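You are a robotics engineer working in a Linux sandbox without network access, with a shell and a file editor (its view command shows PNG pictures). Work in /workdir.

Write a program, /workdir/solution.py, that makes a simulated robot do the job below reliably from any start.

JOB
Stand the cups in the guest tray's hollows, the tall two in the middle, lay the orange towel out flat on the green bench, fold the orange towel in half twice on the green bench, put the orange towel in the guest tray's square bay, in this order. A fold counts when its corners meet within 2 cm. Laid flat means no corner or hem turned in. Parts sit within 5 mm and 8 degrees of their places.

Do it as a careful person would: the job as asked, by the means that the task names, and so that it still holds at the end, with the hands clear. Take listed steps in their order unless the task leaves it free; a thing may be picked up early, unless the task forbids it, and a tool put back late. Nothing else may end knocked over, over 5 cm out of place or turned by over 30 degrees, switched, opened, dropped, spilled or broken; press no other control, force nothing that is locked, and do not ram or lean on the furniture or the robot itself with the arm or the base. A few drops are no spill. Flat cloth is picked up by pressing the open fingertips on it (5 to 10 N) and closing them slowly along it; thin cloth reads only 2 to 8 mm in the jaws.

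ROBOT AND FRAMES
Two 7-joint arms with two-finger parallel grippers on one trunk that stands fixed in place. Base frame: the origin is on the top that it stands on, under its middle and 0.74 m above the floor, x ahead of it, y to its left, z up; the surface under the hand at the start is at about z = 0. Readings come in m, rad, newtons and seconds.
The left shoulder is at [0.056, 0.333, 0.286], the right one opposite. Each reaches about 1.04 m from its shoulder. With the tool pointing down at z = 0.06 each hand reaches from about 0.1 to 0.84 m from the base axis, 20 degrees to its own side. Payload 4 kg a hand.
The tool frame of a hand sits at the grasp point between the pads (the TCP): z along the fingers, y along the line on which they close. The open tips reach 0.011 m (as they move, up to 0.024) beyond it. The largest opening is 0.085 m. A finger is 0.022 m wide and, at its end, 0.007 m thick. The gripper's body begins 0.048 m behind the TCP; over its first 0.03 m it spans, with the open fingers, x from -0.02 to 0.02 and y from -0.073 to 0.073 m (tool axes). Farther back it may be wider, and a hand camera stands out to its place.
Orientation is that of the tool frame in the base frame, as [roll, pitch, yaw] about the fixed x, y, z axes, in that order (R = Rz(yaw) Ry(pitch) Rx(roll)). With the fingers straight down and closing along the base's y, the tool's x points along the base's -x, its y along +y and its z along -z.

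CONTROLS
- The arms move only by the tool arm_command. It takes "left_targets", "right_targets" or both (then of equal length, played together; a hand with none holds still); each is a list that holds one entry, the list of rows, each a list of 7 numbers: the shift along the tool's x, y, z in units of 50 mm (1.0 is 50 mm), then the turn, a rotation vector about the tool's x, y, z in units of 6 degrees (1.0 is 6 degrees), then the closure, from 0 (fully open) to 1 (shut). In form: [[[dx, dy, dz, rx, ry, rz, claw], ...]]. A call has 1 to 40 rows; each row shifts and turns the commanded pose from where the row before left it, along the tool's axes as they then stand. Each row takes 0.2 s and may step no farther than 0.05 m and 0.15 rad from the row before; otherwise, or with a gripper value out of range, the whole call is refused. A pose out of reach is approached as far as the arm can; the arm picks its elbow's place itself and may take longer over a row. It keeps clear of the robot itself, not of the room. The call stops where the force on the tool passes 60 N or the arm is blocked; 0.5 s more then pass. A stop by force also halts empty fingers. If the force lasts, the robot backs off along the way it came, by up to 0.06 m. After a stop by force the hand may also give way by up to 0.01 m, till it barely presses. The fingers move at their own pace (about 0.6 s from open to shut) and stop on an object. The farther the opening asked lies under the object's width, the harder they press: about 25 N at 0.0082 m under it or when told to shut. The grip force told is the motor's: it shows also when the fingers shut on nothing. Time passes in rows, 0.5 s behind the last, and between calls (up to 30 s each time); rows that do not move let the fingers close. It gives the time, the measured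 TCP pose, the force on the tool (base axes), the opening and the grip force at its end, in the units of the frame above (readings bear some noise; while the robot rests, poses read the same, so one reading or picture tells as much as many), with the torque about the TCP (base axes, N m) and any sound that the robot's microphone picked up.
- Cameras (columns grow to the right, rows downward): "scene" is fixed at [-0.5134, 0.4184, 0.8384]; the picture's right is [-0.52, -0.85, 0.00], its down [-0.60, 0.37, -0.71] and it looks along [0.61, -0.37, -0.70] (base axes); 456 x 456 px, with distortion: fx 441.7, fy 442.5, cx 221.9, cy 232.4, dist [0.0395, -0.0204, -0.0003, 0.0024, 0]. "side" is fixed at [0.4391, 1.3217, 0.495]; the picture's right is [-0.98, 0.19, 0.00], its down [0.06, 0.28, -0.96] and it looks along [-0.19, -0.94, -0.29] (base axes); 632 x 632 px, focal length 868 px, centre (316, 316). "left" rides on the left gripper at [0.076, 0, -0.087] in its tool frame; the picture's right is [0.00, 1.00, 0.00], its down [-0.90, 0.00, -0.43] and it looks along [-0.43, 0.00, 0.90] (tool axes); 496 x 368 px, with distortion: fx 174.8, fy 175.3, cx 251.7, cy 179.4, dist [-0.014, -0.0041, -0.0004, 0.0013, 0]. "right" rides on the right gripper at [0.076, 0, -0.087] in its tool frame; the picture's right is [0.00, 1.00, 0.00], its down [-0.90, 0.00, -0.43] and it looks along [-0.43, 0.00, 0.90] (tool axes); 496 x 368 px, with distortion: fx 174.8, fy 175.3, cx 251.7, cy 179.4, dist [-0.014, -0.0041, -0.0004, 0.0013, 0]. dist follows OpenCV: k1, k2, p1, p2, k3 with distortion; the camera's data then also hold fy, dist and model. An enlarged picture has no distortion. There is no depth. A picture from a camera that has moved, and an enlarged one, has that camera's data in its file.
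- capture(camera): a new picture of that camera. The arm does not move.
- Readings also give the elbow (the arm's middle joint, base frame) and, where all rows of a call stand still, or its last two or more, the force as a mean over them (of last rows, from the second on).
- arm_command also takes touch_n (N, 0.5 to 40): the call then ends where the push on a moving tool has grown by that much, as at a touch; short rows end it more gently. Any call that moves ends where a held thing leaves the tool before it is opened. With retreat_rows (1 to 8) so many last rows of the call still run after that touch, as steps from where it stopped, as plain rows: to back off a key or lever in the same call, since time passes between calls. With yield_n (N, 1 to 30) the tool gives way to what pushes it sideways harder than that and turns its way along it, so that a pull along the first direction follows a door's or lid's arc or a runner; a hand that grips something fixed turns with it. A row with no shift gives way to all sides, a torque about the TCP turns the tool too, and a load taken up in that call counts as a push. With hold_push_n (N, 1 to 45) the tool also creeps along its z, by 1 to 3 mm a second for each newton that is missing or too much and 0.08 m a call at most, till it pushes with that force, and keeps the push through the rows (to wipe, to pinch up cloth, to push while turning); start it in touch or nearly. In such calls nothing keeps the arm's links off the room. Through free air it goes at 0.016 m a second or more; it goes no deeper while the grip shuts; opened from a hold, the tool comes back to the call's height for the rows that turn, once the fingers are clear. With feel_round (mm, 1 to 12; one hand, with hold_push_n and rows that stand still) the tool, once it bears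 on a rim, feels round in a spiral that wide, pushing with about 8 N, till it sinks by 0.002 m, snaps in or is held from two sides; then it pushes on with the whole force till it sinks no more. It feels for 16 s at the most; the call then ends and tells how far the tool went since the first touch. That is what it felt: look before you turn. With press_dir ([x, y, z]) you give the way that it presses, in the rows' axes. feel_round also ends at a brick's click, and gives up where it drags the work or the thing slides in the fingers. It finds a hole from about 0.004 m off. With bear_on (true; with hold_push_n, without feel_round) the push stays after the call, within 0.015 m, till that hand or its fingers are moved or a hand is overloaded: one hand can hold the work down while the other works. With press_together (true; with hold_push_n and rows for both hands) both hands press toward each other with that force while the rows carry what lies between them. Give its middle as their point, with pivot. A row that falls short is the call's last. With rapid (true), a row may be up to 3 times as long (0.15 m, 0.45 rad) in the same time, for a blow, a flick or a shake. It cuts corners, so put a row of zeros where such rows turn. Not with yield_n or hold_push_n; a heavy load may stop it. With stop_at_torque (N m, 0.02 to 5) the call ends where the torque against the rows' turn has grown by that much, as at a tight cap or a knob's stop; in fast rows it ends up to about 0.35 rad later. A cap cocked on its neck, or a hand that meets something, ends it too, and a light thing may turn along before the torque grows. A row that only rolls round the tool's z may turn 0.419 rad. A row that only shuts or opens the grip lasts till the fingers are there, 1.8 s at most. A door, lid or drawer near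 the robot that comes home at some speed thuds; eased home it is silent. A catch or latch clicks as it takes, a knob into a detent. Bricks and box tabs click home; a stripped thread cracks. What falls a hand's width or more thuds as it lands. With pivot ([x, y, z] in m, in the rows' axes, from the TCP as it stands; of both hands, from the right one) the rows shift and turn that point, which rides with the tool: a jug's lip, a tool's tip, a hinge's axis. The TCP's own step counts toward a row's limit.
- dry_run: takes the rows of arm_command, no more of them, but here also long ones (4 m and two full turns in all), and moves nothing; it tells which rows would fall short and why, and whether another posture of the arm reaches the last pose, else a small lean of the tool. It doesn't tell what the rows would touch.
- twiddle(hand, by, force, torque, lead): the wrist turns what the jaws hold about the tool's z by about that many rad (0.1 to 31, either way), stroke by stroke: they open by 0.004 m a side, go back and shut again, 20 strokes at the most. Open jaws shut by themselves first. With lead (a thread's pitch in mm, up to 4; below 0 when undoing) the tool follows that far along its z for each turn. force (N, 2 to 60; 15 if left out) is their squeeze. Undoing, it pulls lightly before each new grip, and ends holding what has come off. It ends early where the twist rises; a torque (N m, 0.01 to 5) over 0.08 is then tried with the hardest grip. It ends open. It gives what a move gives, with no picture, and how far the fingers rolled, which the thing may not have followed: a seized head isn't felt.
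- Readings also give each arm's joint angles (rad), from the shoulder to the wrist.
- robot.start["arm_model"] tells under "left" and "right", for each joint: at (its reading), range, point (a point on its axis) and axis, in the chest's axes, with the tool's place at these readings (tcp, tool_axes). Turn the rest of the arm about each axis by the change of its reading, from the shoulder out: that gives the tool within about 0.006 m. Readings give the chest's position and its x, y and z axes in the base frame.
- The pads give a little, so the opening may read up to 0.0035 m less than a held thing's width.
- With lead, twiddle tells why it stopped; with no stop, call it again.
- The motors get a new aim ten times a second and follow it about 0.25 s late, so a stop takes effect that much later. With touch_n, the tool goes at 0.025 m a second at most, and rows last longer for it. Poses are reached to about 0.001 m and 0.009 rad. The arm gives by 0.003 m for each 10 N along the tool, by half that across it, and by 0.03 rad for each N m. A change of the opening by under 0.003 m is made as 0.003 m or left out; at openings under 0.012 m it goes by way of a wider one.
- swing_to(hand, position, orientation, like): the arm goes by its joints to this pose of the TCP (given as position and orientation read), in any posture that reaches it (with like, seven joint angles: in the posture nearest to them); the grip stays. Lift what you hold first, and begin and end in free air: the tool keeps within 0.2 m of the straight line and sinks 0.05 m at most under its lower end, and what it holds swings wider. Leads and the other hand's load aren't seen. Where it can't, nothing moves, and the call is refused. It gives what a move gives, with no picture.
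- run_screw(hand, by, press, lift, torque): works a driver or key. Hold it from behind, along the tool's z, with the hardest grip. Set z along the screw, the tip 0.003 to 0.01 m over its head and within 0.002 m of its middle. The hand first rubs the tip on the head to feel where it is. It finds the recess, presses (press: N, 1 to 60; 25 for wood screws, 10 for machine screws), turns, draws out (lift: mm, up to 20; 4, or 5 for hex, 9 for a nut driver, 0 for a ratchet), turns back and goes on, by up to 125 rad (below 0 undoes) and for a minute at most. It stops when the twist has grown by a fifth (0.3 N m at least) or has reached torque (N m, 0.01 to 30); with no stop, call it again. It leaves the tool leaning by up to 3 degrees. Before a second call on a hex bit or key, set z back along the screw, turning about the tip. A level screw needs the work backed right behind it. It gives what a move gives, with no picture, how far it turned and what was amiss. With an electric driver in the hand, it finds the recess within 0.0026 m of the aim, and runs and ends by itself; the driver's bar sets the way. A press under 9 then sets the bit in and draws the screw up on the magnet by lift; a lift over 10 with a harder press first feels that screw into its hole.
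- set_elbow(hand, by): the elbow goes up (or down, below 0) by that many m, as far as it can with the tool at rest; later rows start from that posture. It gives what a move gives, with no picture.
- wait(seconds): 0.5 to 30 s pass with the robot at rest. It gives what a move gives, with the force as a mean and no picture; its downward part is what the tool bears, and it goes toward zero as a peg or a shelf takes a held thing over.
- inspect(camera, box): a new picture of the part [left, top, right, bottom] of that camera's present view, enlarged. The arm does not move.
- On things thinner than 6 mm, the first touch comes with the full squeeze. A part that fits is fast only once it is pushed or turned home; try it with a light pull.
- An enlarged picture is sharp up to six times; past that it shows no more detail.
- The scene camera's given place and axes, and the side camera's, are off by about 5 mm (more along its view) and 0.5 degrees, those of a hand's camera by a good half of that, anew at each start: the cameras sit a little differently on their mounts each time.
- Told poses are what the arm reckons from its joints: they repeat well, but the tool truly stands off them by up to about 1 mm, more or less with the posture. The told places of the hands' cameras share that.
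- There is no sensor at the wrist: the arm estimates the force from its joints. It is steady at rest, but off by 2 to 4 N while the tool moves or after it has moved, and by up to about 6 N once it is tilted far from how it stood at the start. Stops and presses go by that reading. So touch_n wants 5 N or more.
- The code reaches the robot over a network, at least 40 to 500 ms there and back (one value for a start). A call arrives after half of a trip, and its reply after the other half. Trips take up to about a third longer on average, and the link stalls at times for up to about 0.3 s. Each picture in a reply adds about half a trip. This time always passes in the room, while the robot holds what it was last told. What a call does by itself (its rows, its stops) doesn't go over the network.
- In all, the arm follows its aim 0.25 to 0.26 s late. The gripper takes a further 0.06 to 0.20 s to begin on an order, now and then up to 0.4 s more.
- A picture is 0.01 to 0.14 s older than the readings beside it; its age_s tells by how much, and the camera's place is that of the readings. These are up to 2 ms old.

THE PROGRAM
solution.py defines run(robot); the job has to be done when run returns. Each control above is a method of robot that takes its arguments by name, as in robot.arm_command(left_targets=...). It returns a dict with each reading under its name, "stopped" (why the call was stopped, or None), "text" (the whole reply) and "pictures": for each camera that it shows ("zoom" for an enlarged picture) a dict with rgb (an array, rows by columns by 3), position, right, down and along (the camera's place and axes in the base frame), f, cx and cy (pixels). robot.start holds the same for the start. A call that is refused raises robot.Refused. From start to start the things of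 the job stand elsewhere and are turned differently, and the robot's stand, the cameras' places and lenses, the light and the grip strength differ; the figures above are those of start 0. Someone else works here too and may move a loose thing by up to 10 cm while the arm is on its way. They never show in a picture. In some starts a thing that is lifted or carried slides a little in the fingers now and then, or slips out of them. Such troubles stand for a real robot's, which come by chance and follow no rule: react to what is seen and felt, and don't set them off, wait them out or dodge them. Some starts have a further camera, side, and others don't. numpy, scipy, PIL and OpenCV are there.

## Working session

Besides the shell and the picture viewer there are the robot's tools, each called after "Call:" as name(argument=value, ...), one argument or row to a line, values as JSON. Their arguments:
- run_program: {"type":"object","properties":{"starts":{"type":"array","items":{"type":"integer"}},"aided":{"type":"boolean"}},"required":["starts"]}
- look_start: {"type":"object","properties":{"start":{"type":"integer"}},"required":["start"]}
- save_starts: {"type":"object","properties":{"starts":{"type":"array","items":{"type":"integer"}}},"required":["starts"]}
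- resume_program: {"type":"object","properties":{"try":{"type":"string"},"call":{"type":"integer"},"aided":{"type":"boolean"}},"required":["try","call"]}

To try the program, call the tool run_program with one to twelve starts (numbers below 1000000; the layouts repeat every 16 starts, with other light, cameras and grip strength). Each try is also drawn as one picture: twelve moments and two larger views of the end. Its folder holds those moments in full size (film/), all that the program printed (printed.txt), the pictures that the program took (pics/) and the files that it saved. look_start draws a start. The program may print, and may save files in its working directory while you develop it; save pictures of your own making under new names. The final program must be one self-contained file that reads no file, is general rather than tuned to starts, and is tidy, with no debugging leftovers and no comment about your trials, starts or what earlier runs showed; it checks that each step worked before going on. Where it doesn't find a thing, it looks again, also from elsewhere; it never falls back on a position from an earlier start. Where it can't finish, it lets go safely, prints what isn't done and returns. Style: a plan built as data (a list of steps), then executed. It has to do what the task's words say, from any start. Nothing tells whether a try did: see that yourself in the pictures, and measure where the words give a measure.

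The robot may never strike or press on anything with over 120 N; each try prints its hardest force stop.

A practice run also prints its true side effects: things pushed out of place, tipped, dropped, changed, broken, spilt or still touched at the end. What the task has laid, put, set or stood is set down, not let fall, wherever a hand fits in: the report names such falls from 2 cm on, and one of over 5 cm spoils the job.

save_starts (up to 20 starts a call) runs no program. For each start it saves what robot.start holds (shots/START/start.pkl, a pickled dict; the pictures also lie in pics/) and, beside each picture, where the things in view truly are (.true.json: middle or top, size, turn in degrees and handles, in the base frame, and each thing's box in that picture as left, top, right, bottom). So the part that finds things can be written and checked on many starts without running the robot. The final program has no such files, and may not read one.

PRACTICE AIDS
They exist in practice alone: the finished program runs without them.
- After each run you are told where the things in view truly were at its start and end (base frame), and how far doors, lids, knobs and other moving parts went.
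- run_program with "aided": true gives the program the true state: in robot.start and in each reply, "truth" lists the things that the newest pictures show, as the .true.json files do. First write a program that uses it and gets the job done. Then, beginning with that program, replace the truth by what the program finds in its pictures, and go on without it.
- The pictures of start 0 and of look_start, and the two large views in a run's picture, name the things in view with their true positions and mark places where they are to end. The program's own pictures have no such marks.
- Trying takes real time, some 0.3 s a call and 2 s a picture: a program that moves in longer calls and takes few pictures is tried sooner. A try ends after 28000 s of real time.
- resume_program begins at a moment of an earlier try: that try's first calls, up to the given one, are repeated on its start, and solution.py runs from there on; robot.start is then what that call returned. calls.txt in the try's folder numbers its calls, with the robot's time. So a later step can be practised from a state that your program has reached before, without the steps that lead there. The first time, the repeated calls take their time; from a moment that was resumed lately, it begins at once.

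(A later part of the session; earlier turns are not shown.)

```bash
cd /workdir; cat src/30_outline.py src/40_cloth.py src/45_spread.py
```

```text
# ---------------------------------------------------------------- seeing the towel

TOWEL_SIDE = 0.275


class Outline:
    """The towel's outline on a top view, counter-clockwise in steps of 2 mm."""

    def __init__(self, view, mask):
        self.view, self.mask = view, mask
        self.area = mask.sum() * view.cell ** 2
        self.centre = view.grid[mask].mean(axis=0)
        self.whole = not (ndimage.binary_dilation(mask, iterations=3) & ~ndimage.binary_erosion(view.seen)).any()
        contours, _ = cv2.findContours(mask.astype(np.uint8), cv2.RETR_EXTERNAL, cv2.CHAIN_APPROX_NONE)
        line = view.place(max(contours, key=len)[:, 0, ::-1])
        if cv2.contourArea(line.astype(np.float32), True) < 0:
            line = line[::-1]
        line = ndimage.gaussian_filter1d(line, 1.0, axis=0, mode="wrap")
        line = np.vstack([line, line[:1]])
        run = np.concatenate([[0], np.cumsum(np.linalg.norm(np.diff(line, axis=0), axis=1))])
        self.line = np.stack([np.interp(np.arange(0, run[-1], 0.002), run, line[:, k]) for k in (0, 1)], axis=1)

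    def angles(self, steps):
        """The inner angle at each point of the outline, between the points so many steps before and after."""
        ahead, behind = np.roll(self.line, -steps, 0) - self.line, np.roll(self.line, steps, 0) - self.line
        return (np.arctan2(behind[:, 1], behind[:, 0]) - np.arctan2(ahead[:, 1], ahead[:, 0])) % (2 * np.pi)

    def tips(self):
        """Indices of the points where the outline comes to a tip."""
        angle = (self.angles(7) + self.angles(14)) / 2
        sharpest = ndimage.minimum_filter1d(angle, 21, mode="wrap")
        return np.flatnonzero((angle == sharpest) & (angle < np.radians(140)))

    def inward(self, index):
        near = self.line[np.arange(index - 16, index + 17) % len(self.line)]
        return unit(near.mean(axis=0) - self.line[index])

    def stretch(self, first, last):
        return self.line[np.arange(first, first + (last - first) % len(self.line) + 1) % len(self.line)]

    @cached_property
    def quad(self):
        return fit_quad(self.line)

    @cached_property
    def corners(self):
        """The points of the outline that are nearest to the quad's corners."""
        return self.line[np.linalg.norm(self.line[:, None] - self.quad, axis=-1).argmin(axis=0)]

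    @property
    def sides(self):
        return np.linalg.norm(np.roll(self.corners, -1, 0) - self.corners, axis=1)

    @property
    def lacks(self):
        """For each corner of the quad, how far short of it the cloth ends."""
        return np.linalg.norm(self.corners - self.quad, axis=1)

    @property
    def bluntness(self):
        """The same, with more added where the cloth does not come to a square tip, as where a corner is turned in."""
        near = np.linalg.norm(self.line - self.corners[:, None], axis=-1) < 0.012
        return self.lacks + 0.03 * (np.where(near, self.angles(8), np.pi).min(axis=1) - np.radians(100))

    def cover(self, points):
        """The share of each row of points that lies on cloth."""
        return self.view.value(self.mask, points).mean(axis=-1)


def find_towel(view, tray):
    """The outline of the largest orange patch on the bench or the tray, or None. The wood is near that colour, so over
    the tray only a full orange counts."""
    strong = opened((view.red > 0.45) & (view.yellow > 0.1) & view.seen, max(1, round(0.004 / view.cell)))
    weak = (view.red > 0.24) & (view.yellow > -0.05) & view.seen
    wood = tray.covers(view.grid, 0.012)
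    weak &= ~wood | (ndimage.binary_dilation(strong, disc(max(1, round(0.003 / view.cell)))) & (view.red > 0.42))
    ground = wood | (np.abs(view.red - view.yellow) < 0.12) & (np.abs(view.red) < 0.12)
    labels, count = ndimage.label(opened(weak, 1))
    seeds = np.bincount(labels[strong], minlength=count + 1)[1:] * view.cell ** 2
    for label in 1 + np.argsort(-seeds)[:np.sum(seeds > 0.003)]:
        mask = ndimage.binary_fill_holes(labels == label)
        round_it = (cv2.dilate(np.uint8(mask), disc(round(0.015 / view.cell))) > 0) & ~mask & view.seen
        if ground[round_it].mean() > 0.4:
            return Outline(view, mask)
    return None


TOWEL_VANTAGES = ((0.42, -0.12), (0.4, 0.15), (0.35, -0.35), (0.25, -0.05), (0.45, 0.4))


def towel_from(job, spot, half, z):
    """The towel's outline in an enlarged picture round this spot, or None."""
    job.rig.look_from(np.array([min(spot[0] + 0.02, 0.5), max(spot[1], -0.15)]), 0.33, 0.7)
    picture = job.rig.close_up(square(spot, half, 0.0))
    towel = find_towel(TopView(picture, spot, half + 0.03, z), job.tray)
    if towel and towel.area < 0.035 and not job.folds:
        return find_towel(TopView(picture, spot, half + 0.03, 0.012), job.tray)
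    return towel


def look_at_towel(job):
    """Take the towel's whole outline: where it was left, or else wherever it is found."""
    z = 0.002 + 0.002 * job.folds
    for spot, half in [job.towel_left] * bool(job.towel_left) + [(np.array(spot), 0.32) for spot in TOWEL_VANTAGES]:
        towel = towel_from(job, spot, half, z)
        for _ in range(2):
            if towel and (half > 0.25 or not towel.whole):
                half = 0.2
                towel = towel_from(job, towel.centre, half, z)
        if towel and towel.whole:
            job.towel, job.towel_left = towel, (towel.centre, 0.2)
            seen_towel(job)  # DEV
            return
    raise Trouble("the towel is nowhere to be seen")


def rank_edges(outline):
    """Pairs of tips, likeliest first, that may be the two ends of one hem."""
    tips, angle = outline.tips(), outline.angles(14)
    ranked = []
    for first, last in permutations(tips, 2):
        a, b = outline.line[first], outline.line[last]
        between, span = outline.stretch(first, last), dist(a, b)
        if span < 0.15 or 0.002 * len(between) > 1.6 * span:
            continue
        inward = (between - a) @ leftward(unit(b - a))
        crooked = 0.5 * np.abs(inward).mean() + 2.5 * np.maximum(inward, 0).mean()
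        blunt = sum(max(0.0, angle[i] - np.radians(95)) for i in (first, last))
        misfit = max(0.4 * (TOWEL_SIDE - span), 2 * (span - TOWEL_SIDE - 0.008), 0)
        ranked.append((crooked + 0.03 * blunt + misfit, first, last))
    return sorted(ranked)


def fit_quad(line):
    """The four corners, counter-clockwise, where straight lines along an outline's four sides meet."""
    corners = cv2.boxPoints(cv2.minAreaRect((1000 * line).astype(np.float32))).astype(float) / 1000
    if cv2.contourArea(corners.astype(np.float32), True) < 0:
        corners = corners[::-1]
    for band in (0.03, 0.012, 0.006):
        sides = []
        for a, b in zip(corners, np.roll(corners, -1, 0)):
            along = (line - a) @ unit(b - a) / dist(a, b)
            near = line[(along > 0.12) & (along < 0.88) & (np.abs((line - a) @ leftward(unit(b - a))) < band)]
            if len(near) < 10:
                near = np.array([a, b])
            dx, dy, x, y = cv2.fitLine((1000 * near).astype(np.float32), cv2.DIST_L1, 0, 0.01, 0.001).ravel()
            sides.append([-dy, dx, (dx * y - dy * x) / 1000])
        sides = np.array(sides, float)
        corners = np.array([np.linalg.lstsq(sides[[k - 1, k], :2], sides[[k - 1, k], 2], rcond=None)[0] for k in range(4)])
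    return corners

# ---------------------------------------------------------------- handling cloth

LAYER = 0.0012                       # thickness of one layer of the towel
STACKS = (LAYER, 0.002, 0.0034)      # of the towel under the fingertips, by the number of its folds
PRESS = 0.003                        # how far under the touch the fingertips aim, for about 6 N
CLOSING = 0.007                      # how far the jaws close in one row of a pinch


def together(ways, index):
    return {h: way[index] for h, way in ways.items()}


def stack_height(job):
    return job.tray.floor(job.towel.centre) + STACKS[job.folds]


def press_on(rig, poses, height, depth=PRESS):
    """Bring the fingertips down on cloth that they touch at about this height; gives the poses that press on it."""
    rig.approach({h: p.but(z=ABOVE) for h, p in poses.items()})
    rig.move({h: [p.but(z=height + above) for above in (0.018, 0.006, -0.0027)] for h, p in poses.items()}, pressing=True)
    return {h: p.but(z=rig.read_pose(h).z - depth) for h, p in poses.items()}


def pinch(rig, grips, stays=None, height=LAYER, lift=0.025):
    """Press the open fingertips on the cloth and close them along it; gives the hands that then hold it.
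    `stays` points to each hand's finger that stays in place; without it, both move."""
    rows = round(max(p.opening for p in grips.values()) / CLOSING)
    ways = {}
    for h, start in press_on(rig, grips, height).items():
        shut = (start.shifted(stays[h] * start.opening / 2) if stays else start).but(opening=0.0)
        ways[h] = [start.blend(shut, f) for f in np.linspace(0, 1, rows + 1)] + [shut.shifted(up=up) for up in (PRESS, 0.005, 0.01, lift)]
    rig.move(ways)
    note('HELD', [rig.width(h) for h in grips]); show(rig, 'pinched')  # DEV
    return [h for h in grips if holds(rig, h)]


def holds(rig, hand):
    return rig.width(hand) > 0.4 * LAYER


def smooth_out(rig, openings, stays=None, height=LAYER):
    """Let go with the fingertips pressed on the cloth, which draws the pinched ridge flat."""
    rows = max(4, round(max(openings.values()) / 0.009))
    ways = {}
    for h, opening in openings.items():
        shut = rig.pose[h].but(z=height - 0.0012, roll=0.0)
        apart = (shut.shifted(-stays[h] * opening / 2) if stays else shut).but(opening=opening)
        ways[h] = rig.eased(h, [shut.blend(apart, f) for f in np.linspace(0, 1, rows + 1)]
                            + [apart.shifted(up=up) for up in (0.002, 0.02, 0.08)])
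    rig.move(ways)
    show(rig, 'released')  # DEV


def inner_fingers(grips):
    """For each hand, the way to its finger that is nearer to the other hand."""
    middle = np.mean([p.xy for p in grips.values()], axis=0)
    across = {h: leftward(toward(p.heading)) for h, p in grips.items()}
    return {h: across[h] * np.sign(across[h] @ (middle - p.xy)) for h, p in grips.items()}

# ---------------------------------------------------------------- laying the towel flat

PINCH = 0.035                        # opening of the jaws for a pinch of one layer
HANG = 0.305                         # height from which the towel hangs free by an edge
HANG_BY_CORNER = 0.41
LAYING = ((0.0, 0.275), (0.02, 0.254), (0.085, 0.236), (0.135, 0.19), (0.28, 0.043), (0.29, 0.03))  # run, height
LANDING = ((0.0, 0.0, 0.02), (-0.004, 0.012, 0.002), (0.04, 0.0, 0.002))  # onward, inward, height


def spots_near(outline, index, heading):
    """Grips near a tip of the outline that have cloth under and between both fingers, with their costs."""
    pad = np.array(list(product((-0.009, -0.003, 0.003, 0.009), (PINCH / 2 + 0.002, PINCH / 2 + 0.008))))
    between = np.array(list(product((-0.009, 0, 0.009), np.linspace(-PINCH / 2, PINCH / 2, 7))))
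    offsets = 0.003 * np.array(list(product(range(-18, 19), repeat=2)))
    places = outline.line[index] + offsets[np.argsort(np.linalg.norm(offsets, axis=1))]
    spots = []
    for turn in np.radians(range(-75, 76, 15)):
        axes = np.array([toward(heading + turn), leftward(toward(heading + turn))])
        covered = [outline.cover(places[:, None] + part @ axes) for part in (between, pad, -pad)]
        good = places[(covered[0] > 0.95) & (covered[1] > 0.7) & (covered[2] > 0.7)]
        spots += [(dist(place, outline.line[index]) + 0.006 * abs(turn), Pose(place, 0.0, heading + turn, PINCH))
                  for place in good[:41:40]]
    return sorted(spots, key=lambda spot: spot[0])


@dataclass
class Edge:
    """An edge of the towel to lift it by: the outline's points at its ends, by hand."""
    outline: Outline
    ends: dict
    inward: np.ndarray
    clean: bool

    @property
    def middle(self):
        return self.outline.line[list(self.ends.values())].mean(axis=0)

    @property
    def along(self):
        return unit(self.outline.line[self.ends["left"]] - self.outline.line[self.ends["right"]])

    @property
    def heading(self):
        return bearing(self.along) - np.pi / 2

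    @property
    def onward(self):
        """Whether the edge gets laid away from the robot (1) or toward it (-1), so that the same face stays up."""
        return -np.sign(self.inward @ toward(self.heading))

    def spots(self, hand):
        if not self.clean:
            return spots_near(self.outline, self.ends[hand], self.heading)
        end, along = self.outline.line[self.ends[hand]], -SIDE[hand] * self.along
        return [(deeper, Pose(end + (0.025 + deeper) * along + (0.012 + deeper / 2) * self.inward, 0.0, self.heading, PINCH))
                for deeper in (0.0, 0.009, 0.018)]

    def way(self, hand, grip, centre):
        """The poses of one hand: pinch, turn the edge square to the robot, hang, lay down."""
        half = dist(*self.outline.line[list(self.ends.values())]) / 2 - 0.04
        start = centre - [0.2 if self.onward > 0 else -0.165, 0]
        across = leftward(toward(grip.heading))
        shut = grip.shifted(-SIDE[hand] * np.sign(across @ self.along) * across * self.clean * PINCH / 2).but(opening=0.0)
        turning = [Pose((1 - f) * self.middle + f * start + SIDE[hand] * half * leftward(toward((1 - f) * self.heading)),
                        0.11 + f * (HANG - 0.11), grip.heading - f * self.heading, 0.0, (1 - f) * grip.lean)
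                   for f in np.linspace(0, 1, 4)]
        return [grip, shut] + turning + [turning[-1].shifted([self.onward * run, 0]).but(z=z) for run, z in LAYING]


@dataclass
class Laid:
    """What the hands know of the edge that they laid down last."""
    middle: np.ndarray
    onward: float
    trusted: bool                    # it was a single hem, and laying it once more is worth a try

    def is_same(self, edge):
        return dist(edge.middle, self.middle) < 0.06


def likely_edges(outline, laid):
    """The outline's edges, those first that most likely are one hem from corner to corner."""
    edges = []
    for cost, first, last in rank_edges(outline):
        a, b = outline.line[first], outline.line[last]
        ends = dict(zip(("right", "left"), sorted((first, last), key=lambda i: bearing(outline.line[i] + [0.1, 0]))))
        edge = Edge(outline, ends, leftward(unit(b - a)), cost < 0.012 and dist(a, b) > 0.25)
        if laid and laid.is_same(edge):
            cost += -0.01 if laid.trusted else 0.04
        edges.append((cost + 0.003 * edge.clean * abs(edge.heading), edge))
    return [edge for _, edge in sorted(edges, key=lambda pair: pair[0])]


def held_apart(ways, span):
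    """These ways, with the hands so far apart from the lift on."""
    middles = [(p.xy + q.xy) / 2 for p, q in zip(*ways.values())]
    return {h: way[:2] + [p.but(xy=m + span / 2 * unit(p.xy - m)) for p, m in zip(way[2:], middles[2:])] for h, way in ways.items()}


def plan_spread(rig, edge, centre, allowed):
    """The cheapest pair of ways for this edge that keeps the arms apart, or None."""
    choices = {h: [] for h in HANDS}
    for h in HANDS:
        spots = [spot for spot in edge.spots(h) if allowed(spot[1])][:10]
        for (cost, grip), lean in product(spots, (0, 0.12, -0.12, 0.24, -0.24)):
            choices[h] += [(cost + 0.04 * effort, way) for effort, way in rig.fits(h, edge.way(h, grip.but(lean=lean), centre))]
    slack = 0.006 if edge.clean else -0.008
    return rig.easiest_pair(choices, lambda ways: held_apart(ways, dist(ways["left"][1].xy, ways["right"][1].xy) + slack))


def spread(job, edge, ways):
    """Lift the towel by both ends of an edge, draw that edge taut and lay the towel down, dragging it out."""
    rig, grips = job.rig, together(ways, 0)
    holding = pinch(rig, grips, inner_fingers(grips) if edge.clean else None)
    if len(holding) < 2:
        job.missed += [grips[h].xy for h in HANDS if h not in holding]
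        return smooth_out(rig, {h: 0.04 for h in HANDS}, inner_fingers(grips))
    hem = edge.clean and max(rig.width(h) for h in HANDS) < 2.3 * LAYER
    job.towel_left = job.work, 0.2
    again = job.laid is not None and job.laid.is_same(edge)
    job.missed, job.laid = [], Laid((ways["left"][-1].xy + ways["right"][-1].xy) / 2, edge.onward, hem and not again)
    rig.move({h: way[2:6] for h, way in ways.items()}, step=0.035)
    show(rig, 'hang')  # DEV
    taut = (rig.force("right") - rig.force("left"))[1] / 2 > 2.5
    if not (edge.clean or taut) and all(rig.width(h) > LAYER for h in HANDS):
        rig.move({h: way[5:6] for h, way in held_apart(ways, 0.29).items()}, step=0.003, touch_n=6)
        ways = held_apart(ways, dist(rig.pose["left"].xy, rig.pose["right"].xy) - 0.002)
        note('SPAN', dist(rig.pose["left"].xy, rig.pose["right"].xy))  # DEV
    holding = [h for h in HANDS if holds(rig, h)]
    if len(holding) == 2:
        rig.move({h: rig.eased(h, way[6:]) for h, way in ways.items()}, step=0.025)
        rig.move({h: rig.eased(h, [way[-1].shifted([edge.onward * onward, -SIDE[h] * inward]).but(z=z) for onward, inward, z in LANDING])
                  for h, way in ways.items()}, step=0.008)
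        smooth_out(rig, {h: PINCH for h in HANDS}, inner_fingers(rig.pose))
    elif holding:
        job.laid, hand = None, holding[0]
        rig.park(OTHER[hand])
        rig.go(hand, *rig.eased(hand, held_apart(ways, 0.12)[hand][6:]), step=0.025)
        smooth_out(rig, {hand: PINCH})


def hang_out(job, tips):
    """Lift the towel by its top layer at one of these tips, so that it falls open, and lay it down at length."""
    rig, towel = job.rig, job.towel
    for index, hand in product(tips, ("right", "left")):
        outward = -towel.inward(index)
        spots = [spot for _, spot in spots_near(towel, index, bearing(outward) + np.pi / 2) if job.allows(spot)]
        if not spots:
            continue
        grip = spots[0].but(opening=PINCH - 0.004)
        shut = grip.but(opening=0.0)
        hanging = shut.but(xy=job.work - 0.2 * AHEAD, z=HANG_BY_CORNER, heading=grip.heading - wrap(bearing(outward)))
        laying = ((0.02, 0.36), (0.08, 0.32), (0.35, 0.016), (0.37, 0.006))
        way = rig.fit(hand, [grip, shut.but(z=0.2), shut.blend(hanging, 0.5).but(xy=job.work, z=0.36), hanging]
                      + [hanging.shifted(run * AHEAD).but(z=z) for run, z in laying])
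        if way:
            break
    else:
        raise Trouble("no hand gets to a corner of the towel")
    height = job.tray.floor(grip.xy) + STACKS[job.folds]
    if not pinch(rig, {hand: way[0]}, height=height):
        job.missed.append(grip.xy)
        return smooth_out(rig, {hand: PINCH}, height=height)
    job.missed, job.laid, job.towel_left = [], None, (job.work, 0.22)
    job.folds, job.most_seen = 0, 0.0
    rig.go(hand, *way[1:], step=0.03)
    smooth_out(rig, {hand: PINCH})


def lies_flat(job):
    """Whether the towel shows its full square. The more it has been handled, the more waviness is let pass."""
    towel, slack = job.towel, min(max(job.passes - 4, 0) / 5, 1.0)
    return (not job.folds and towel.area > 0.072 - 0.0015 * slack and towel.bluntness.max() < 0.02 + 0.003 * slack
            and towel.sides.min() > 0.256 - 0.004 * slack)


def flatten(job):
    """One go at the towel: spread it by an edge or, where it is folded or that gets no further, hang it out by a corner."""
    towel = job.towel
    if job.folds or job.tray.covers(towel.line, 0.0).any():
        job.passes = 0
        corner = open_corners(job)[0][0] if job.folds else job.work - LEFT
        note('HANGOUT')  # DEV
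        return hang_out(job, sorted(towel.tips(), key=lambda index: dist(towel.line[index], corner)))
    job.passes += 1
    job.idle = 0 if towel.area > min(job.most_seen + 0.003, 0.07) else job.idle + 1
    job.most_seen = max(job.most_seen, towel.area)
    for edge in likely_edges(towel, job.laid) if job.idle < 3 or job.missed else []:
        ways = plan_spread(job.rig, edge, job.work, job.allows)
        if ways:
            seen_plan(job, edge, ways)  # DEV
            return spread(job, edge, ways)
    note('HANGOUT')  # DEV
    hang_out(job, sorted(towel.tips(), key=towel.angles(14).item))
```

```bash
cd /workdir; cat src/48_corners.py src/50_fold.py src/60_plan.py
```

```text
# ---------------------------------------------------------------- seeing where a folded towel's corners meet

TIP_CELL, TIP_CELLS = 0.00025, 260   # the views in which tips are sought: size of a cell, cells to each side
CORNER_VIEWS = ((0.0, -0.04), (-0.5, 0.07), (0.0, 0.07), (0.5, 0.07))  # turn from the diagonal, distance outside


def from_side(quad, way):
    """The quad's corners, starting with those of the side that faces this way."""
    return np.roll(quad, -np.argmax((quad + np.roll(quad, -1, 0)) @ way), 0)


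def open_corners(job):
    """The corners of the folded towel at which its own corners meet, each with the two axes that lead inward."""
    a, b, c, d = from_side(job.towel.quad, -job.laid.onward * AHEAD)
    along = unit(b - a + c - d)
    corners = [(a, np.array([along, leftward(along)])), (b, np.array([-along, leftward(along)]))]
    return sorted(corners, key=lambda corner: corner[0] @ LEFT)[:3 - job.folds]


def corner_pictures(rig, corner, axes, floor):
    """Enlarged pictures of a corner, from above and from aslant outside."""
    inward, pictures = bearing(axes.sum(axis=0)), []
    for turn, outside in CORNER_VIEWS:
        pose = Pose(corner - outside * toward(inward + turn), 0.075, inward + turn)
        fits = [fit for fit in rig.fits("left", [pose]) if np.cos(fit[1][0].heading - inward) > 0]
        if fits:
            pose = min(fits, key=lambda fit: fit[0])[1][0]
            if pictures and abs(pose.heading - rig.pose["left"].heading) < 2:
                rig.go("left", pose)
            else:
                rig.approach({"left": pose})
            pictures.append(rig.close_up(square(corner + 0.02 * toward(inward), 0.045, floor + 0.008)))
    if len(pictures) < 2:
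        raise Trouble("the camera does not get to the towel's corner")
    return pictures


def tip_scores(picture, corner, axes, z):
    """For each cell of a view on the plane at height z, how clearly two hems run inward from it along these axes."""
    steps = TIP_CELL * np.arange(-TIP_CELLS, TIP_CELLS + 1)
    rgb, seen = picture.sample(at_height(corner + np.stack(np.meshgrid(steps, steps, indexing="ij"), axis=-1) @ axes, z))
    rgb = cv2.GaussianBlur(rgb, (0, 0), 1.2)
    light, red = np.log(rgb[..., 0] + 20), redness(rgb)
    cloth = np.clip((red - np.median(red[340:420, 340:420]) + 0.2) / 0.1, 0, 1) * seen
    rays = []
    for axis in (0, 1):
        rise = np.tanh(np.gradient(light, axis=axis) / TIP_CELL / 80) * np.roll(cloth, -3, axis)
        border = np.tanh(6 * np.gradient(cv2.GaussianBlur(cloth, (0, 0), 1), axis=axis))
        hem = np.float32(np.where(border > 0.3, np.maximum(border, rise), rise))
        kernels = []
        for slope in np.linspace(-0.5, 0.5, 7):
            kernel = np.zeros((81, 81), np.float32)
            run = np.arange(2, 26)
            kernel[40 + np.round(slope * run).astype(int), 40 + run] = 1 / len(run)
            kernels.append(kernel.T if axis else kernel)
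        rays.append(np.max([cv2.filter2D(hem, -1, kernel) for kernel in kernels], axis=0))
    return np.minimum(*rays)


def see_tips(pictures, corner, axes, floor):
    """The places, along these axes and over the floor, where all pictures show a tip of cloth."""
    z = floor + 0.008
    grid = 0.001 * np.stack(np.meshgrid(np.arange(-20, 41), np.arange(-20, 41), np.arange(0, 34), indexing="ij"), axis=-1)
    places = np.concatenate([corner + grid[..., :2] @ axes, floor + grid[..., 2:]], axis=-1)
    scores = []
    for picture in pictures:
        rays = places - picture.position
        cells = ((picture.position + rays * (z - picture.position[2]) / rays[..., 2:])[..., :2] - corner) @ axes.T / TIP_CELL
        field = ndimage.maximum_filter(tip_scores(picture, corner, axes, z), 5)
        scores.append(ndimage.map_coordinates(cv2.GaussianBlur(field, (0, 0), 1.5), np.moveaxis(cells + TIP_CELLS, -1, 0), order=1))
    score = np.mean(scores, axis=0)
    peaks = (score == ndimage.maximum_filter(score, (5, 5, 9))) & (score > np.where(grid[..., 2] < 0.008, 0.82, 0.9))
    peaks[[0, -1]] = peaks[:, [0, -1]] = False
    LAST[:] = [(round(float(v), 2), np.round(1000 * g).astype(int).tolist()) for v, g in sorted(zip(score[peaks], grid[peaks]), key=lambda p: -p[0])]  # DEV
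    tips = grid[peaks][np.argsort(-score[peaks])[:4]]
    return tips[np.argsort(tips[:, 2])]


def with_lowest(tips):
    """These tips, after that of the lowest layer, which the others mostly hide."""
    if not len(tips):
        return np.zeros((1, 3))
    return np.vstack([[tips[0, 0] - max(tips[:, 0].min() - 0.004, 0), tips[0, 1], 0.0025], tips])


def look_at_corners(job):
    """Take the tips of the towel's corners, at each place where they are to meet."""
    floor, job.tips = job.tray.floor(job.towel.centre), []
    for corner, axes in open_corners(job):
        pictures = corner_pictures(job.rig, corner, axes, floor)
        job.tips.append(with_lowest(see_tips(pictures, corner, axes, floor)))
        seen_tips(job, pictures, corner, axes, floor)  # DEV


def gap_between(tips):
    return np.linalg.norm(tips[:, None] - tips, axis=-1).max()


def gaps_at_corners(job):
    """How far the tips are apart at each place; without the top one in sight, that has no bound."""
    lowest_top = (0.0, 0.008)[job.folds - 1]
    return [gap_between(tips) if tips[-1, 2] > lowest_top else np.inf for tips in job.tips]


def corners_meet(job):
    return max(gaps_at_corners(job)) < 0.0185
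LAST = []  # DEV

# ---------------------------------------------------------------- folding the towel

CLEAR = 0.014                        # how far outside a hem the finger that sweeps it up comes down
ARC = 0.057                          # how high a hem rises over the ends of its way
FOLDING = ((0.2, 0.132), (0.17, 0.116), (0.12, 0.102), (0.06, 0.054), (0.02, 0.02), (0.0, 0.012))  # run to go, height


@dataclass
class Sweep:
    """A grip on the border of a stack of layers. One finger pins the stack, `bite` inside its border; the other comes
    down outside it, lower by `step`, and sweeps the border up against the first."""
    border: np.ndarray
    inward: np.ndarray
    bite: float
    step: float

    @property
    def pin(self):
        return self.border + self.bite * self.inward

    @property
    def start(self):
        return self.pose(bearing(self.inward) + np.pi / 2, self.bite + CLEAR, 0.0)

    def pose(self, heading, opening, z):
        """The hand with its pinning finger at height z."""
        roll = self.step / (max(opening, 0.016) + 0.007)
        return Pose(self.pin - self.inward * opening / 2, z - roll * opening / 2, heading, opening,
                    roll=roll * (leftward(toward(heading)) @ self.inward))

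    def take(self, rig, hand, start, thickness, depth, widths):
        """Do it from this start, and tell whether the jaws hold cloth within this range of widths."""
        low = press_on(rig, {hand: start}, thickness - self.step / 2, depth)[hand]
        note('TOUCH', low.z + depth + self.step / 2, start.roll, rig.read_pose(hand).roll, rig.force(hand))  # DEV
        z = low.z + abs(start.roll) * start.opening / 2
        closing = [self.pose(start.heading, opening, z).but(lean=start.lean)
                   for opening in np.linspace(start.opening, 0, round(start.opening / 0.004) + 1)]
        rig.go(hand, *closing, closing[-1], closing[-1], closing[-1].shifted(up=depth), closing[-1].shifted(up=depth + 0.004))
        note('HELD', [rig.width(hand)]); gaps(rig, 'pinched')  # DEV
        if not widths[0] < rig.width(hand) < widths[1]:
            smooth_out(rig, {hand: start.opening}, {hand: self.inward}, thickness)
        return rig.pose[hand].opening == 0


def wipe_over(rig, way):
    """Open both hands, and wipe the ridge that they held over toward `way` with the fingers that are behind it."""
    ways = {}
    for h in HANDS:
        apart = rig.pose[h].shifted(0.003 * way).but(opening=0.03)
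        wiped = apart.shifted(0.035 * way, 0.004)
        ways[h] = [rig.pose[h].blend(apart, 0.5), apart, apart, wiped, wiped.but(z=0.06), wiped.but(z=ABOVE)]
    rig.move(ways, step=0.015)


def fold_once(job):
    """Both hands lift the middle line till the halves hang side by side, and lay them down together."""
    rig, way = job.rig, AHEAD * (job.laid.onward if job.laid else -1)
    a, b, c, d = from_side(job.towel.quad, -LEFT)
    ends = {"right": (a + b) / 2, "left": (c + d) / 2}
    line = unit(ends["left"] - ends["right"])
    crease, ways = job.work + 0.065 * way, {}
    for h in HANDS:
        grip = Pose(ends[h] - SIDE[h] * 0.02 * line, 0.0, bearing(line), 0.036)
        last = Pose(crease + SIDE[h] * (dist(*ends.values()) / 2 - 0.02) * LEFT, 0.0, np.pi / 2, 0.0)
        laying = [last.shifted(-way * run).but(z=z) for run, z in FOLDING]
        ways[h] = [grip, grip.but(opening=0.0).blend(laying[0], 0.3).but(z=0.08)] + laying + [laying[-1].shifted(0.04 * way)]
    ways = rig.fit_all(ways)
    if len(pinch(rig, together(ways, 0))) < 2:
        return smooth_out(rig, {h: 0.04 for h in HANDS})
    job.folds, job.laid, job.towel_left = 1, Laid(crease, way[0], False), (job.work, 0.18)
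    rig.move({h: poses[1:3] for h, poses in ways.items()}, step=0.025)
    rig.move({h: poses[3:-1] for h, poses in ways.items()}, step=0.02)
    wipe_over(rig, way)


def fold_again(job):
    """The right hand turns the strip's end that is near the tray over onto its far end, like a page, and strokes it down."""
    rig, hand, bite = job.rig, "right", 0.042
    a, b, c, d = from_side(job.towel.quad, LEFT)
    outward, aside = leftward(unit(c - d)), job.laid.onward * 0.028
    sweep = Sweep((a + b) / 2 + aside * unit(b - a), leftward(unit(b - a)), bite, LAYER)
    start = Pose(sweep.pin, 0.02, sweep.start.heading, 0.0)
    end = Pose((c + d) / 2 + aside * unit(c - d) - outward * (bite - 0.002), 0.016,
               start.heading + wrap(bearing(outward) - bearing(sweep.inward)), 0.0)
    arc = [start.blend(end, (1 - np.cos(t)) / 2).shifted(up=ARC * np.sin(t)) for t in np.linspace(0, np.pi, 17)]
    apart = end.but(opening=0.03)
    off = [end.blend(apart, 0.5), apart, apart, apart.but(z=0.06), apart.but(z=0.09)]
    down = [end.shifted(outward * run).but(z=z) for run, z in (
        (-0.035, 0.08), (-0.035, 0.03), (-0.035, 0.012), (bite + 0.004, 0.009), (bite + 0.004, 0.08))]
    way = rig.fit_all({hand: [sweep.start] + arc + off + down})[hand]
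    if not sweep.take(rig, hand, way[0], 1.3 * LAYER, 0.0045, (0.0015, 0.007)):
        return
    job.folds, job.towel_left = 2, ((a + b + 3 * c + 3 * d) / 8, 0.14)
    rig.go(hand, *way[1:1 + len(arc)], step=0.02)
    rig.go(hand, *way[1 + len(arc):-len(down)], step=0.012)
    gaps(rig, 'free')  # DEV
    rig.go(hand, *way[-len(down):], step=0.015)


def stroke(rig, sweep, openings, height, depth):
    """With the pinning finger pressed on cloth at this height, move the other one through these openings."""
    way = rig.fit_all({"left": [sweep.pose(sweep.start.heading, opening, 0.0) for opening in openings]})["left"]
    low = press_on(rig, {"left": way[0]}, height + way[0].z, depth)["left"]
    way = [p.shifted(up=low.z - way[0].z) for p in way]
    rig.go("left", *way, *(way[-1].shifted(up=up) for up in (0.0, 0.002, 0.01, 0.04, 0.1)))


def mend_corner(job):
    """At the corner that gapes most: where the top layer ends short, pin the lower ones and draw it toward their hems;
    else pin the towel and comb out over the corner, just above the layers."""
    worst = np.argmax(gaps_at_corners(job))
    (corner, axes), tips = open_corners(job)[worst], job.tips[worst]
    top, hem = tips[-1], tips[:2, 0].min()
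    short = top[0] - hem
    if job.folds == 2 and short > 0.0105:
        inside, side, step = ((0.008, 0.014, -0.002), (0.016, 0.022, -0.003))[KK // 2 % 2]
        note('VAR draw', short, inside, side, step)  # DEV
        pin = corner + np.array([hem + 0.005, max(top[1], tips[0, 1]) + side]) @ axes
        openings = np.linspace(short + inside - 0.005, inside + 0.001, max(2, int((short - 0.006) / 0.0033) + 1))
        stroke(job.rig, Sweep(pin, -axes[0], 0.0, step), openings, job.tray.floor(corner) + 1.3 * LAYER, PRESS)
    else:
        note('VAR comb')  # DEV
        inward = unit(axes.sum(axis=0))
        stroke(job.rig, Sweep(corner + MAX_OPENING * inward, inward, 0.0, -0.005), np.linspace(0.016, MAX_OPENING, 11), stack_height(job), 0.002)


def has_size(towel, length, width, over):
    """Whether the outline is about a rectangle of this size."""
    excess = np.sort(np.linalg.norm(towel.quad - np.roll(towel.quad, 1, 0), axis=1)) - [width, width, length, length]
    return excess.min() > -0.016 and excess.max() < over


def folded_once(job):
    return job.folds == 1 and has_size(job.towel, TOWEL_SIDE, TOWEL_SIDE / 2, 0.022)


def folded_twice(job):
    return job.folds == 2 and has_size(job.towel, TOWEL_SIDE / 2, TOWEL_SIDE / 2, 0.03)


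# ---------------------------------------------------------------- putting the towel in the bay

def look_at_bay(job):
    look_at_tray(job, BAY, 0.24)


def waits_on_bench(job):
    return folded_twice(job) and not job.tray.covers(job.towel.line, 0.0).any()


def lies_in_bay(job):
    return folded_twice(job) and job.tray.in_bay(job.towel.line, 0.004).all()


def carry_to_bay(job):
    """Take the packet by its fold and draw it over the tray's rim into the bay."""
    rig, bite, aside = job.rig, (0.029, 0.04)[KK % 2], job.laid.onward * 0.025
    way = max(TRAY_SIDES @ job.tray.axes, key=lambda side: side @ LEFT)
    a, b, c, d = from_side(job.towel.quad, way)
    sweep = Sweep((a + b) / 2 + aside * unit(b - a), leftward(unit(b - a)), bite, (2, 1)[KK % 2] * LAYER)
    lifted = Pose(sweep.pin + 0.02 * way, 0.015, sweep.start.heading, 0.0)
    end = Pose(job.tray.bay + way * (dist(a + b, c + d) / 4 - bite + 0.012) + 0.8 * aside * leftward(way), BAY_FLOOR + 0.01,
               lifted.heading + wrap(bearing(-way) - bearing(sweep.inward)), 0.0)
    rim = (end.xy - job.tray.centre) @ way + TRAY_HALF[1]
    over = [end.shifted(-way * run).but(z=z) for run, z in ((rim + 0.04, 0.04), (rim - 0.03, 0.04), (0.03, 0.028), (0, end.z))]
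    apart = end.shifted(way * 0.012).but(opening=0.04)
    off = [end.blend(apart, 0.5), apart, apart, apart, apart.shifted(up=0.02), apart.shifted(up=0.08)]
    poses = rig.fit_all({"left": [sweep.start, lifted] + over + off})["left"]
    if sweep.take(rig, "left", poses[0], 2.7 * LAYER, 0.004, (0.0015, 0.014)):
        job.towel_left = job.tray.bay, 0.14
        rig.go("left", *poses[1:], step=0.015)


def skew(job):
    """How far the packet is turned against the tray."""
    a, b, c, d = job.towel.quad
    return wrap(bearing(a - b + d - c + leftward(c - b + d - a)) - job.tray.yaw, np.pi / 2)


def lies_square(job):
    return dist(job.towel.quad.mean(axis=0), job.tray.bay) < 0.0035 and abs(skew(job)) < np.radians(4)


def slide_to_middle(job):
    """Press on the packet with both fingers and slide it to the middle of the bay."""
    rig, middle = job.rig, job.towel.quad.mean(axis=0)
    start = Pose(middle, 0.0, job.tray.yaw + np.pi / 2, 0.07)
    start, end = rig.fit_all({"left": [start, start.but(xy=job.tray.bay, heading=start.heading - skew(job))]})["left"]
    low = press_on(rig, {"left": start}, stack_height(job) + 0.001, 0.001)["left"]
    job.towel_left = job.tray.bay, 0.14
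    rig.go("left", low, *(end.but(z=low.z + up) for up in (0.0, 0.0, 0.004)), step=0.005)
    rig.go("left", end.but(z=ABOVE))
    note('VAR slide')  # DEV


def mend_in_bay(job):
    """The same in the bay, where the packet first needs room from the rim."""
    mend_corner(job) if job.tray.in_bay(job.towel.line, -0.012).all() else slide_to_middle(job)

# ---------------------------------------------------------------- the plan

class Job:
    """The robot, and what it knows of the things."""

    def __init__(self, robot):
        self.rig = Rig(robot)
        self.tray = None
        self.seated, self.loose = [], []
        self.towel = None            # its outline at the last look
        self.towel_left = None       # middle and half size of the square that it was left in
        self.folds = 0
        self.laid = None
        self.tips = []               # of its corners, for each place where they are to meet
        self.missed = []             # places where a pinch caught nothing
        self.passes = self.idle = 0
        self.most_seen = 0.0
        self.looks = set()           # those that still hold

    @property
    def work(self):
        """The place on the bench, beside the tray, where the towel is laid out."""
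        return np.array([min(0.43, self.tray.centre[0] + 0.04), min(0.0, self.tray.centre[1] - 0.31)])

    def allows(self, grip):
        """Whether a pinch may be tried here."""
        has_room = self.tray.in_bay(grip.xy, -0.028) or not self.tray.covers(grip.xy, 0.03)
        return has_room and all(dist(grip.xy, place) > 0.009 for place in self.missed)


@dataclass(frozen=True)
class Step:
    name: str
    looks: tuple                     # take in the things
    done: Callable                   # whether they are as the step is to leave them
    act: Callable                    # makes one attempt
    tries: int
    ready: Callable = None           # whether an attempt can start from them; if not, the towel is laid flat anew


TOWEL, CORNERS = (look_at_towel,), (look_at_towel, look_at_corners)
LAY_FLAT = Step("lay the towel flat", TOWEL, lies_flat, flatten, 16)
PLAN = [
    Step("stand the cups in the tray", (look_at_cups,), cups_are_seated, seat_a_cup, 12),
    LAY_FLAT,
    Step("fold the towel in half", TOWEL, folded_once, fold_once, 3, lies_flat),
    Step("bring the first fold's corners together", CORNERS, corners_meet, mend_corner, 1, folded_once),
    Step("fold the towel in half again", TOWEL, folded_twice, fold_again, 4, folded_once),
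    Step("bring the second fold's corners together", CORNERS, corners_meet, mend_corner, 2, folded_twice),
    Step("put the towel in the tray's bay", (look_at_bay, look_at_towel), lies_in_bay, carry_to_bay, 4, waits_on_bench),
    Step("bring its corners together in the bay", CORNERS, corners_meet, mend_in_bay, 4, lies_in_bay),
    Step("slide the towel to the middle of the bay", TOWEL, lies_square, slide_to_middle, 3, lies_in_bay),
    Step("see that the cups still stand in the tray", (look_at_cups,), cups_are_seated, seat_a_cup, 3),
]
RESTARTS = 0


def recover(rig):
    """After a move that went wrong: open the hands, raise them and bring the arms to their usual posture."""
    for h in HANDS:
        try:
            apart = rig.pose[h].but(opening=min(rig.width(h) + 0.016, MAX_OPENING))
            if apart.z < HOVER - 0.005:
                rig.go(h, apart, apart, apart, apart.drawn_back(HOVER))
            rig.unwind(h)
        except Trouble as trouble:
            print(f"clearing the {h} hand: {trouble}")


def carry_out(job, step):
    """Look and act till the step is done; tells whether it is."""
    for tries_left in range(step.tries, -1, -1):
        try:
            for look in step.looks:
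                if look not in job.looks:
                    look(job)
                    job.looks.add(look)
            if step.done(job):
                return True
            if not tries_left or step.ready and not step.ready(job):
                return False
            job.looks.clear()
            step.act(job)
        except Trouble as trouble:
            print(f"{step.name}: {trouble}")
            note('TROUBLE', step.name, trouble)  # DEV
            job.looks.clear()
            recover(job.rig)
    return False


def run(robot):
    job = Job(robot)
    recover(job.rig)
    index, restarts = 0, RESTARTS
    while index < len(PLAN):
        step = PLAN[index]
        if carry_out(job, step):
            note('DONE', step.name)  # DEV
            index += 1
        elif step.ready and restarts:
            print(f"could not {step.name}; starting over with the towel")
            note('RESTART', step.name)  # DEV
            index, restarts = PLAN.index(LAY_FLAT), restarts - 1
        elif step.done is corners_meet:  # DEV
            index += 1  # DEV
        else:
            break
    recover(job.rig)
    print("not done: " + "; ".join(step.name for step in PLAN[index:]) if index < len(PLAN) else "done")
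```

```bash
cd /workdir; cat dev/devhead.py dev/devtail.py dev/mk3.sh dev/nocups.py dev/s.sh dev/trk.py; ls runs | tail -30
```

```text
# ---- dev only
import os, time, pickle
def note(*a):
    with open('log.txt','a') as f: print(*[np.round(x,4).tolist() if isinstance(x,np.ndarray) else round(x,4) if isinstance(x,float) else x for x in a],file=f)
def note_reply(rig,control,r):
    if control in('capture','inspect'): return
    ex={k:v for k,v in r.items() if not k.startswith(('left_','right_','chest','left joints','right joints','stopped in')) and k not in('text','t','pictures','truth','stopped')}
    note('  t',r.get('t'),control[:3],*[f"| {h[0]} {np.round(r[h+'_position'],4).tolist()} F{r[h+'_force']} w{r[h+'_width']} g{r[h+'_gripper_force']} ez{r[h+'_elbow'][2]:.2f} q{np.round(r[h+'_joint angles'],1).tolist()}".replace(', ',',') for h in HANDS],str(r['stopped'] or '')[:90],str(ex or '')[:300])
def true_towel(rig):
    t=[t for t in rig.state.get('truth',[]) if t['name']=='orange towel']; return t[0] if t else None
def show(rig,tag=''):
    t=true_towel(rig)
    if t: note('TOWEL',tag,t['own_corners'],t['lies_open'],t['top_z'])
COUNT=[0]
def save_view(tag,view,marks=(),rig=None,lines=()):
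    COUNT[0]+=1
    im=np.ascontiguousarray(np.clip(view.rgb*view.seen[...,None],0,255).astype(np.uint8)[...,::-1])
    px=lambda p:tuple(int(round(v)) for v in ((np.asarray(p[:2])-view.origin)/view.cell)[::-1])
    for p in marks: cv2.circle(im,px(p),4,(255,255,255),1)
    for a,b in lines: cv2.line(im,px(a),px(b),(255,255,0),1)
    t=rig and true_towel(rig)
    if t:
        for p in t['own_corners']: cv2.circle(im,px(p),2,(255,0,0),-1)
    cv2.imwrite(f'v{COUNT[0]:02d}_{tag}.png',im)
    d=dict(view.picture.data); d['truth']=t; d['used']=(view.picture.position,view.picture.axes); d['origin']=view.origin; d['shape']=view.seen.shape
    pickle.dump(d,open(f'v{COUNT[0]:02d}_{tag}.pkl','wb'))
def keep(rig,tag,P):
    COUNT[0]+=1; d=dict(P.data); d['truth']=rig.state.get('truth'); d['pose']=rig.pose['left'].__dict__.copy(); d['mount']=rig.mount; pickle.dump(d,open(f'k{COUNT[0]:02d}_{tag}.pkl','wb'))
def things(rig,tag):
    note('CUPS',tag,[(t['name'][0],t['centre'],t['tilt']) for t in rig.state.get('truth',[]) if 'cup' in t['name'] or t['name']=='guest tray'])
def gaps(rig,tag,way=np.array([0,1.])):
    t=true_towel(rig)
    if t: C=np.array(t['own_corners']); note('GAPS',tag,'along',np.round(1000*C[:,:2]@way).astype(int),'across',np.round(1000*C[:,:2]@leftward(way)).astype(int),t['lies_open'],t['top_z'],'z',np.round(1000*C[:,2]).astype(int))
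def seen_towel(job):
    o,rig=job.towel,job.rig; tag=['s','fold1','fold2'][job.folds] if not job.tray.covers(o.centre,0) else 'bay'; t=true_towel(rig)
    show(rig,tag); save_view(tag,o.view,o.line[o.tips()],rig)
    if tag=='s': note('AREA',o.area,o.sides,o.bluntness,t and t['lies_open'])
    else: gaps(rig,{'fold1':'1','fold2':'2'}.get(tag,tag)); note('SIZE',np.round(1000*np.linalg.norm(o.quad-np.roll(o.quad,1,0),axis=1)).astype(int),np.round(1000*o.lacks).astype(int))
    if tag=='bay': note('BAY',np.round(1000*(o.quad.mean(0)-job.tray.bay)).astype(int),t and np.round(1000*(np.array(t['centre'][:2])-job.tray.bay)).astype(int),round(np.degrees(wrap(bearing(o.quad[0]-o.quad[1]+o.quad[3]-o.quad[2]),np.pi/2))))
def seen_plan(job,edge,ways):
    G=together(ways,0); o=job.towel; note('EDGE',edge.clean,min(job.rig.gap(*q) for q in zip(ways['left'],ways['right'])),G); save_view('plan',o.view,[p.xy for p in G.values()],job.rig,[[o.line[i] for i in edge.ends.values()]])
try: KK=int(os.getcwd().split('start')[-1])
except Exception: KK=0
def side_snap(rig,tag,hand='left'):
    if 'snap' in globals() and tag!='stroked':
        p=rig.pose[hand]; snap(rig,tag,at_height(p.xy,min(p.z,0.09) if tag!='free' else 0.01),0.06,hand)

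def seen_tips(job,pictures,corner,axes,floor):
    COUNT[0]+=1; t=true_towel(job.rig); tag='bay' if floor>0 else f'fold{job.folds}'
    pickle.dump(dict(views=[dict(p.data) for p in pictures],truth=t,corner=corner,axes=axes,z=floor,mount=job.rig.mount,folds=job.folds,quad=job.towel.quad),open(f'c{COUNT[0]:02d}_{tag}.pkl','wb'))
    tips=job.tips[-1]; s=''
    if t:
        C=np.array(t['own_corners']); C=np.column_stack([(C[:,:2]-corner)@axes.T,C[:,2]-floor]); C=C[np.argsort(np.linalg.norm(C,axis=1))][:2*job.folds]; C=C[np.argsort(C[:,2])]
        s=f'true {1000*gap_between(C):.0f}/{1000*gap_between(C[:,:2]):.0f} {np.round(1000*C).astype(int).tolist()}'
    note('TIPS',tag,len(pictures),f'est {1000*gap_between(tips):.0f}',np.round(1000*tips[np.argsort(tips[:,2])]).astype(int),s)
_run=run
def run(robot):
    try: _run(robot)
    except Exception:
        import traceback; note(traceback.format_exc()); print('failed')
#!/bin/bash
cd /workdir; dev/mk.sh src/[2-6]*.py "$@" dev/devtail.py; python3 -m pyflakes solution.py 2>/dev/null

PLAN[0]=Step("tray",(look_at_bay,),lambda job:True,None,0); PLAN.pop()
#!/bin/bash
# s.sh RUN: short summary
cd /workdir; for d in $(ls -d runs/$1_start* | sort -t t -k3 -n); do echo "== ${d##*start} passes $(grep -c ^AREA $d/log.txt) f1 $(grep '^TIPS fold1' $d/log.txt | sed 's/.*true \([0-9]*\).*/\1/' | tr '\n' ' ') $(tail -1 $d/printed.txt | cut -c1-60)"; awk '/DONE fold the towel in half$/{f=1} /DONE lay/{f=0} f||/^(TROUB|RESTART|Trace)|Error/' $d/log.txt | grep -v "^TIPS fold1" | grep -E "^(TIPS|VAR|RESTART|TROUBLE|HANGOUT|BAY|HELD|Trace)|Error" | sed 's/, /,/g; s/\(est [0-9inf]*\) .* true/\1 true/; s/^TIPS //' | awk '/^(HELD|VAR|BAY)/{printf "%s; ",$0; next} {print ""; printf "   %s  ",$0} END{print ""}' | cut -c1-250; done
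"""trk.py RUNPREFIX [starts]: corner offsets (x,y,z mm) by corner id relative to the lowest corner after fold 2"""
import sys,re,ast,numpy as np,glob
ds=[d for r in sys.argv[1].split(',') for d in sorted(glob.glob(f'/workdir/runs/{r}*'),key=lambda d:int(d.split('start')[1])) if len(sys.argv)<3 or d.split('start')[1] in sys.argv[2:]]
for d in ds:
    o=None; print(d.split('/')[-1]); ends=None
    for l in open(d+'/log.txt'):
        m=re.match(r'GAPS (\S+) along (\[.*?\]) across (\[.*?\]) (\S+) (\S+) z (\[.*?\])',l)
        if (l.startswith(('HELD','VAR','BAY','TROUBLE','SIZE')) and (o is not None or ends is not None)) or 'Error' in l: print('   ',l.strip())
        if not m: continue
        C=np.array([-np.array(ast.literal_eval(m[3])),ast.literal_eval(m[2]),ast.literal_eval(m[6])]).T
        if m[1]=='1':
            s=np.argsort(C[:,1]); lo,hi=[p[np.argsort(C[p,2],kind='stable')] for p in (s[:2],s[2:])]; ends=(lo,hi); o=None
            print('  fold1   ',*[(C[p[1]]-C[p[0]]).tolist() for p in ends])
        if m[1]=='2' and o is None:
            if ends is None: o=np.argsort(C[:,2],kind='stable')
            else: b,t=sorted(ends,key=lambda p:C[p,2].mean()); o=[b[0],b[1],t[1],t[0]]
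        if o is not None:
            D=C[:,None]-C; print(f'  {m[1]:8s}',C[o[0]].tolist(),*[(C[i]-C[o[0]]).tolist() for i in o[1:]],'top',m[5],f'gap {np.linalg.norm(D,axis=-1).max():.0f}/{np.linalg.norm(D[...,:2],axis=-1).max():.0f}')
056_start64
056_start65
056_start66
056_start67
056_start68
056_start69
056_start70
056_start71
056_start72
056_start73
056_start74
056_start75
057_start68
058_start68
059_start68
060_start68
061_start68
062_start70
063_start76
063_start77
063_start78
063_start79
063_start80
063_start81
063_start82
063_start83
063_start84
063_start85
063_start86
063_start87
```

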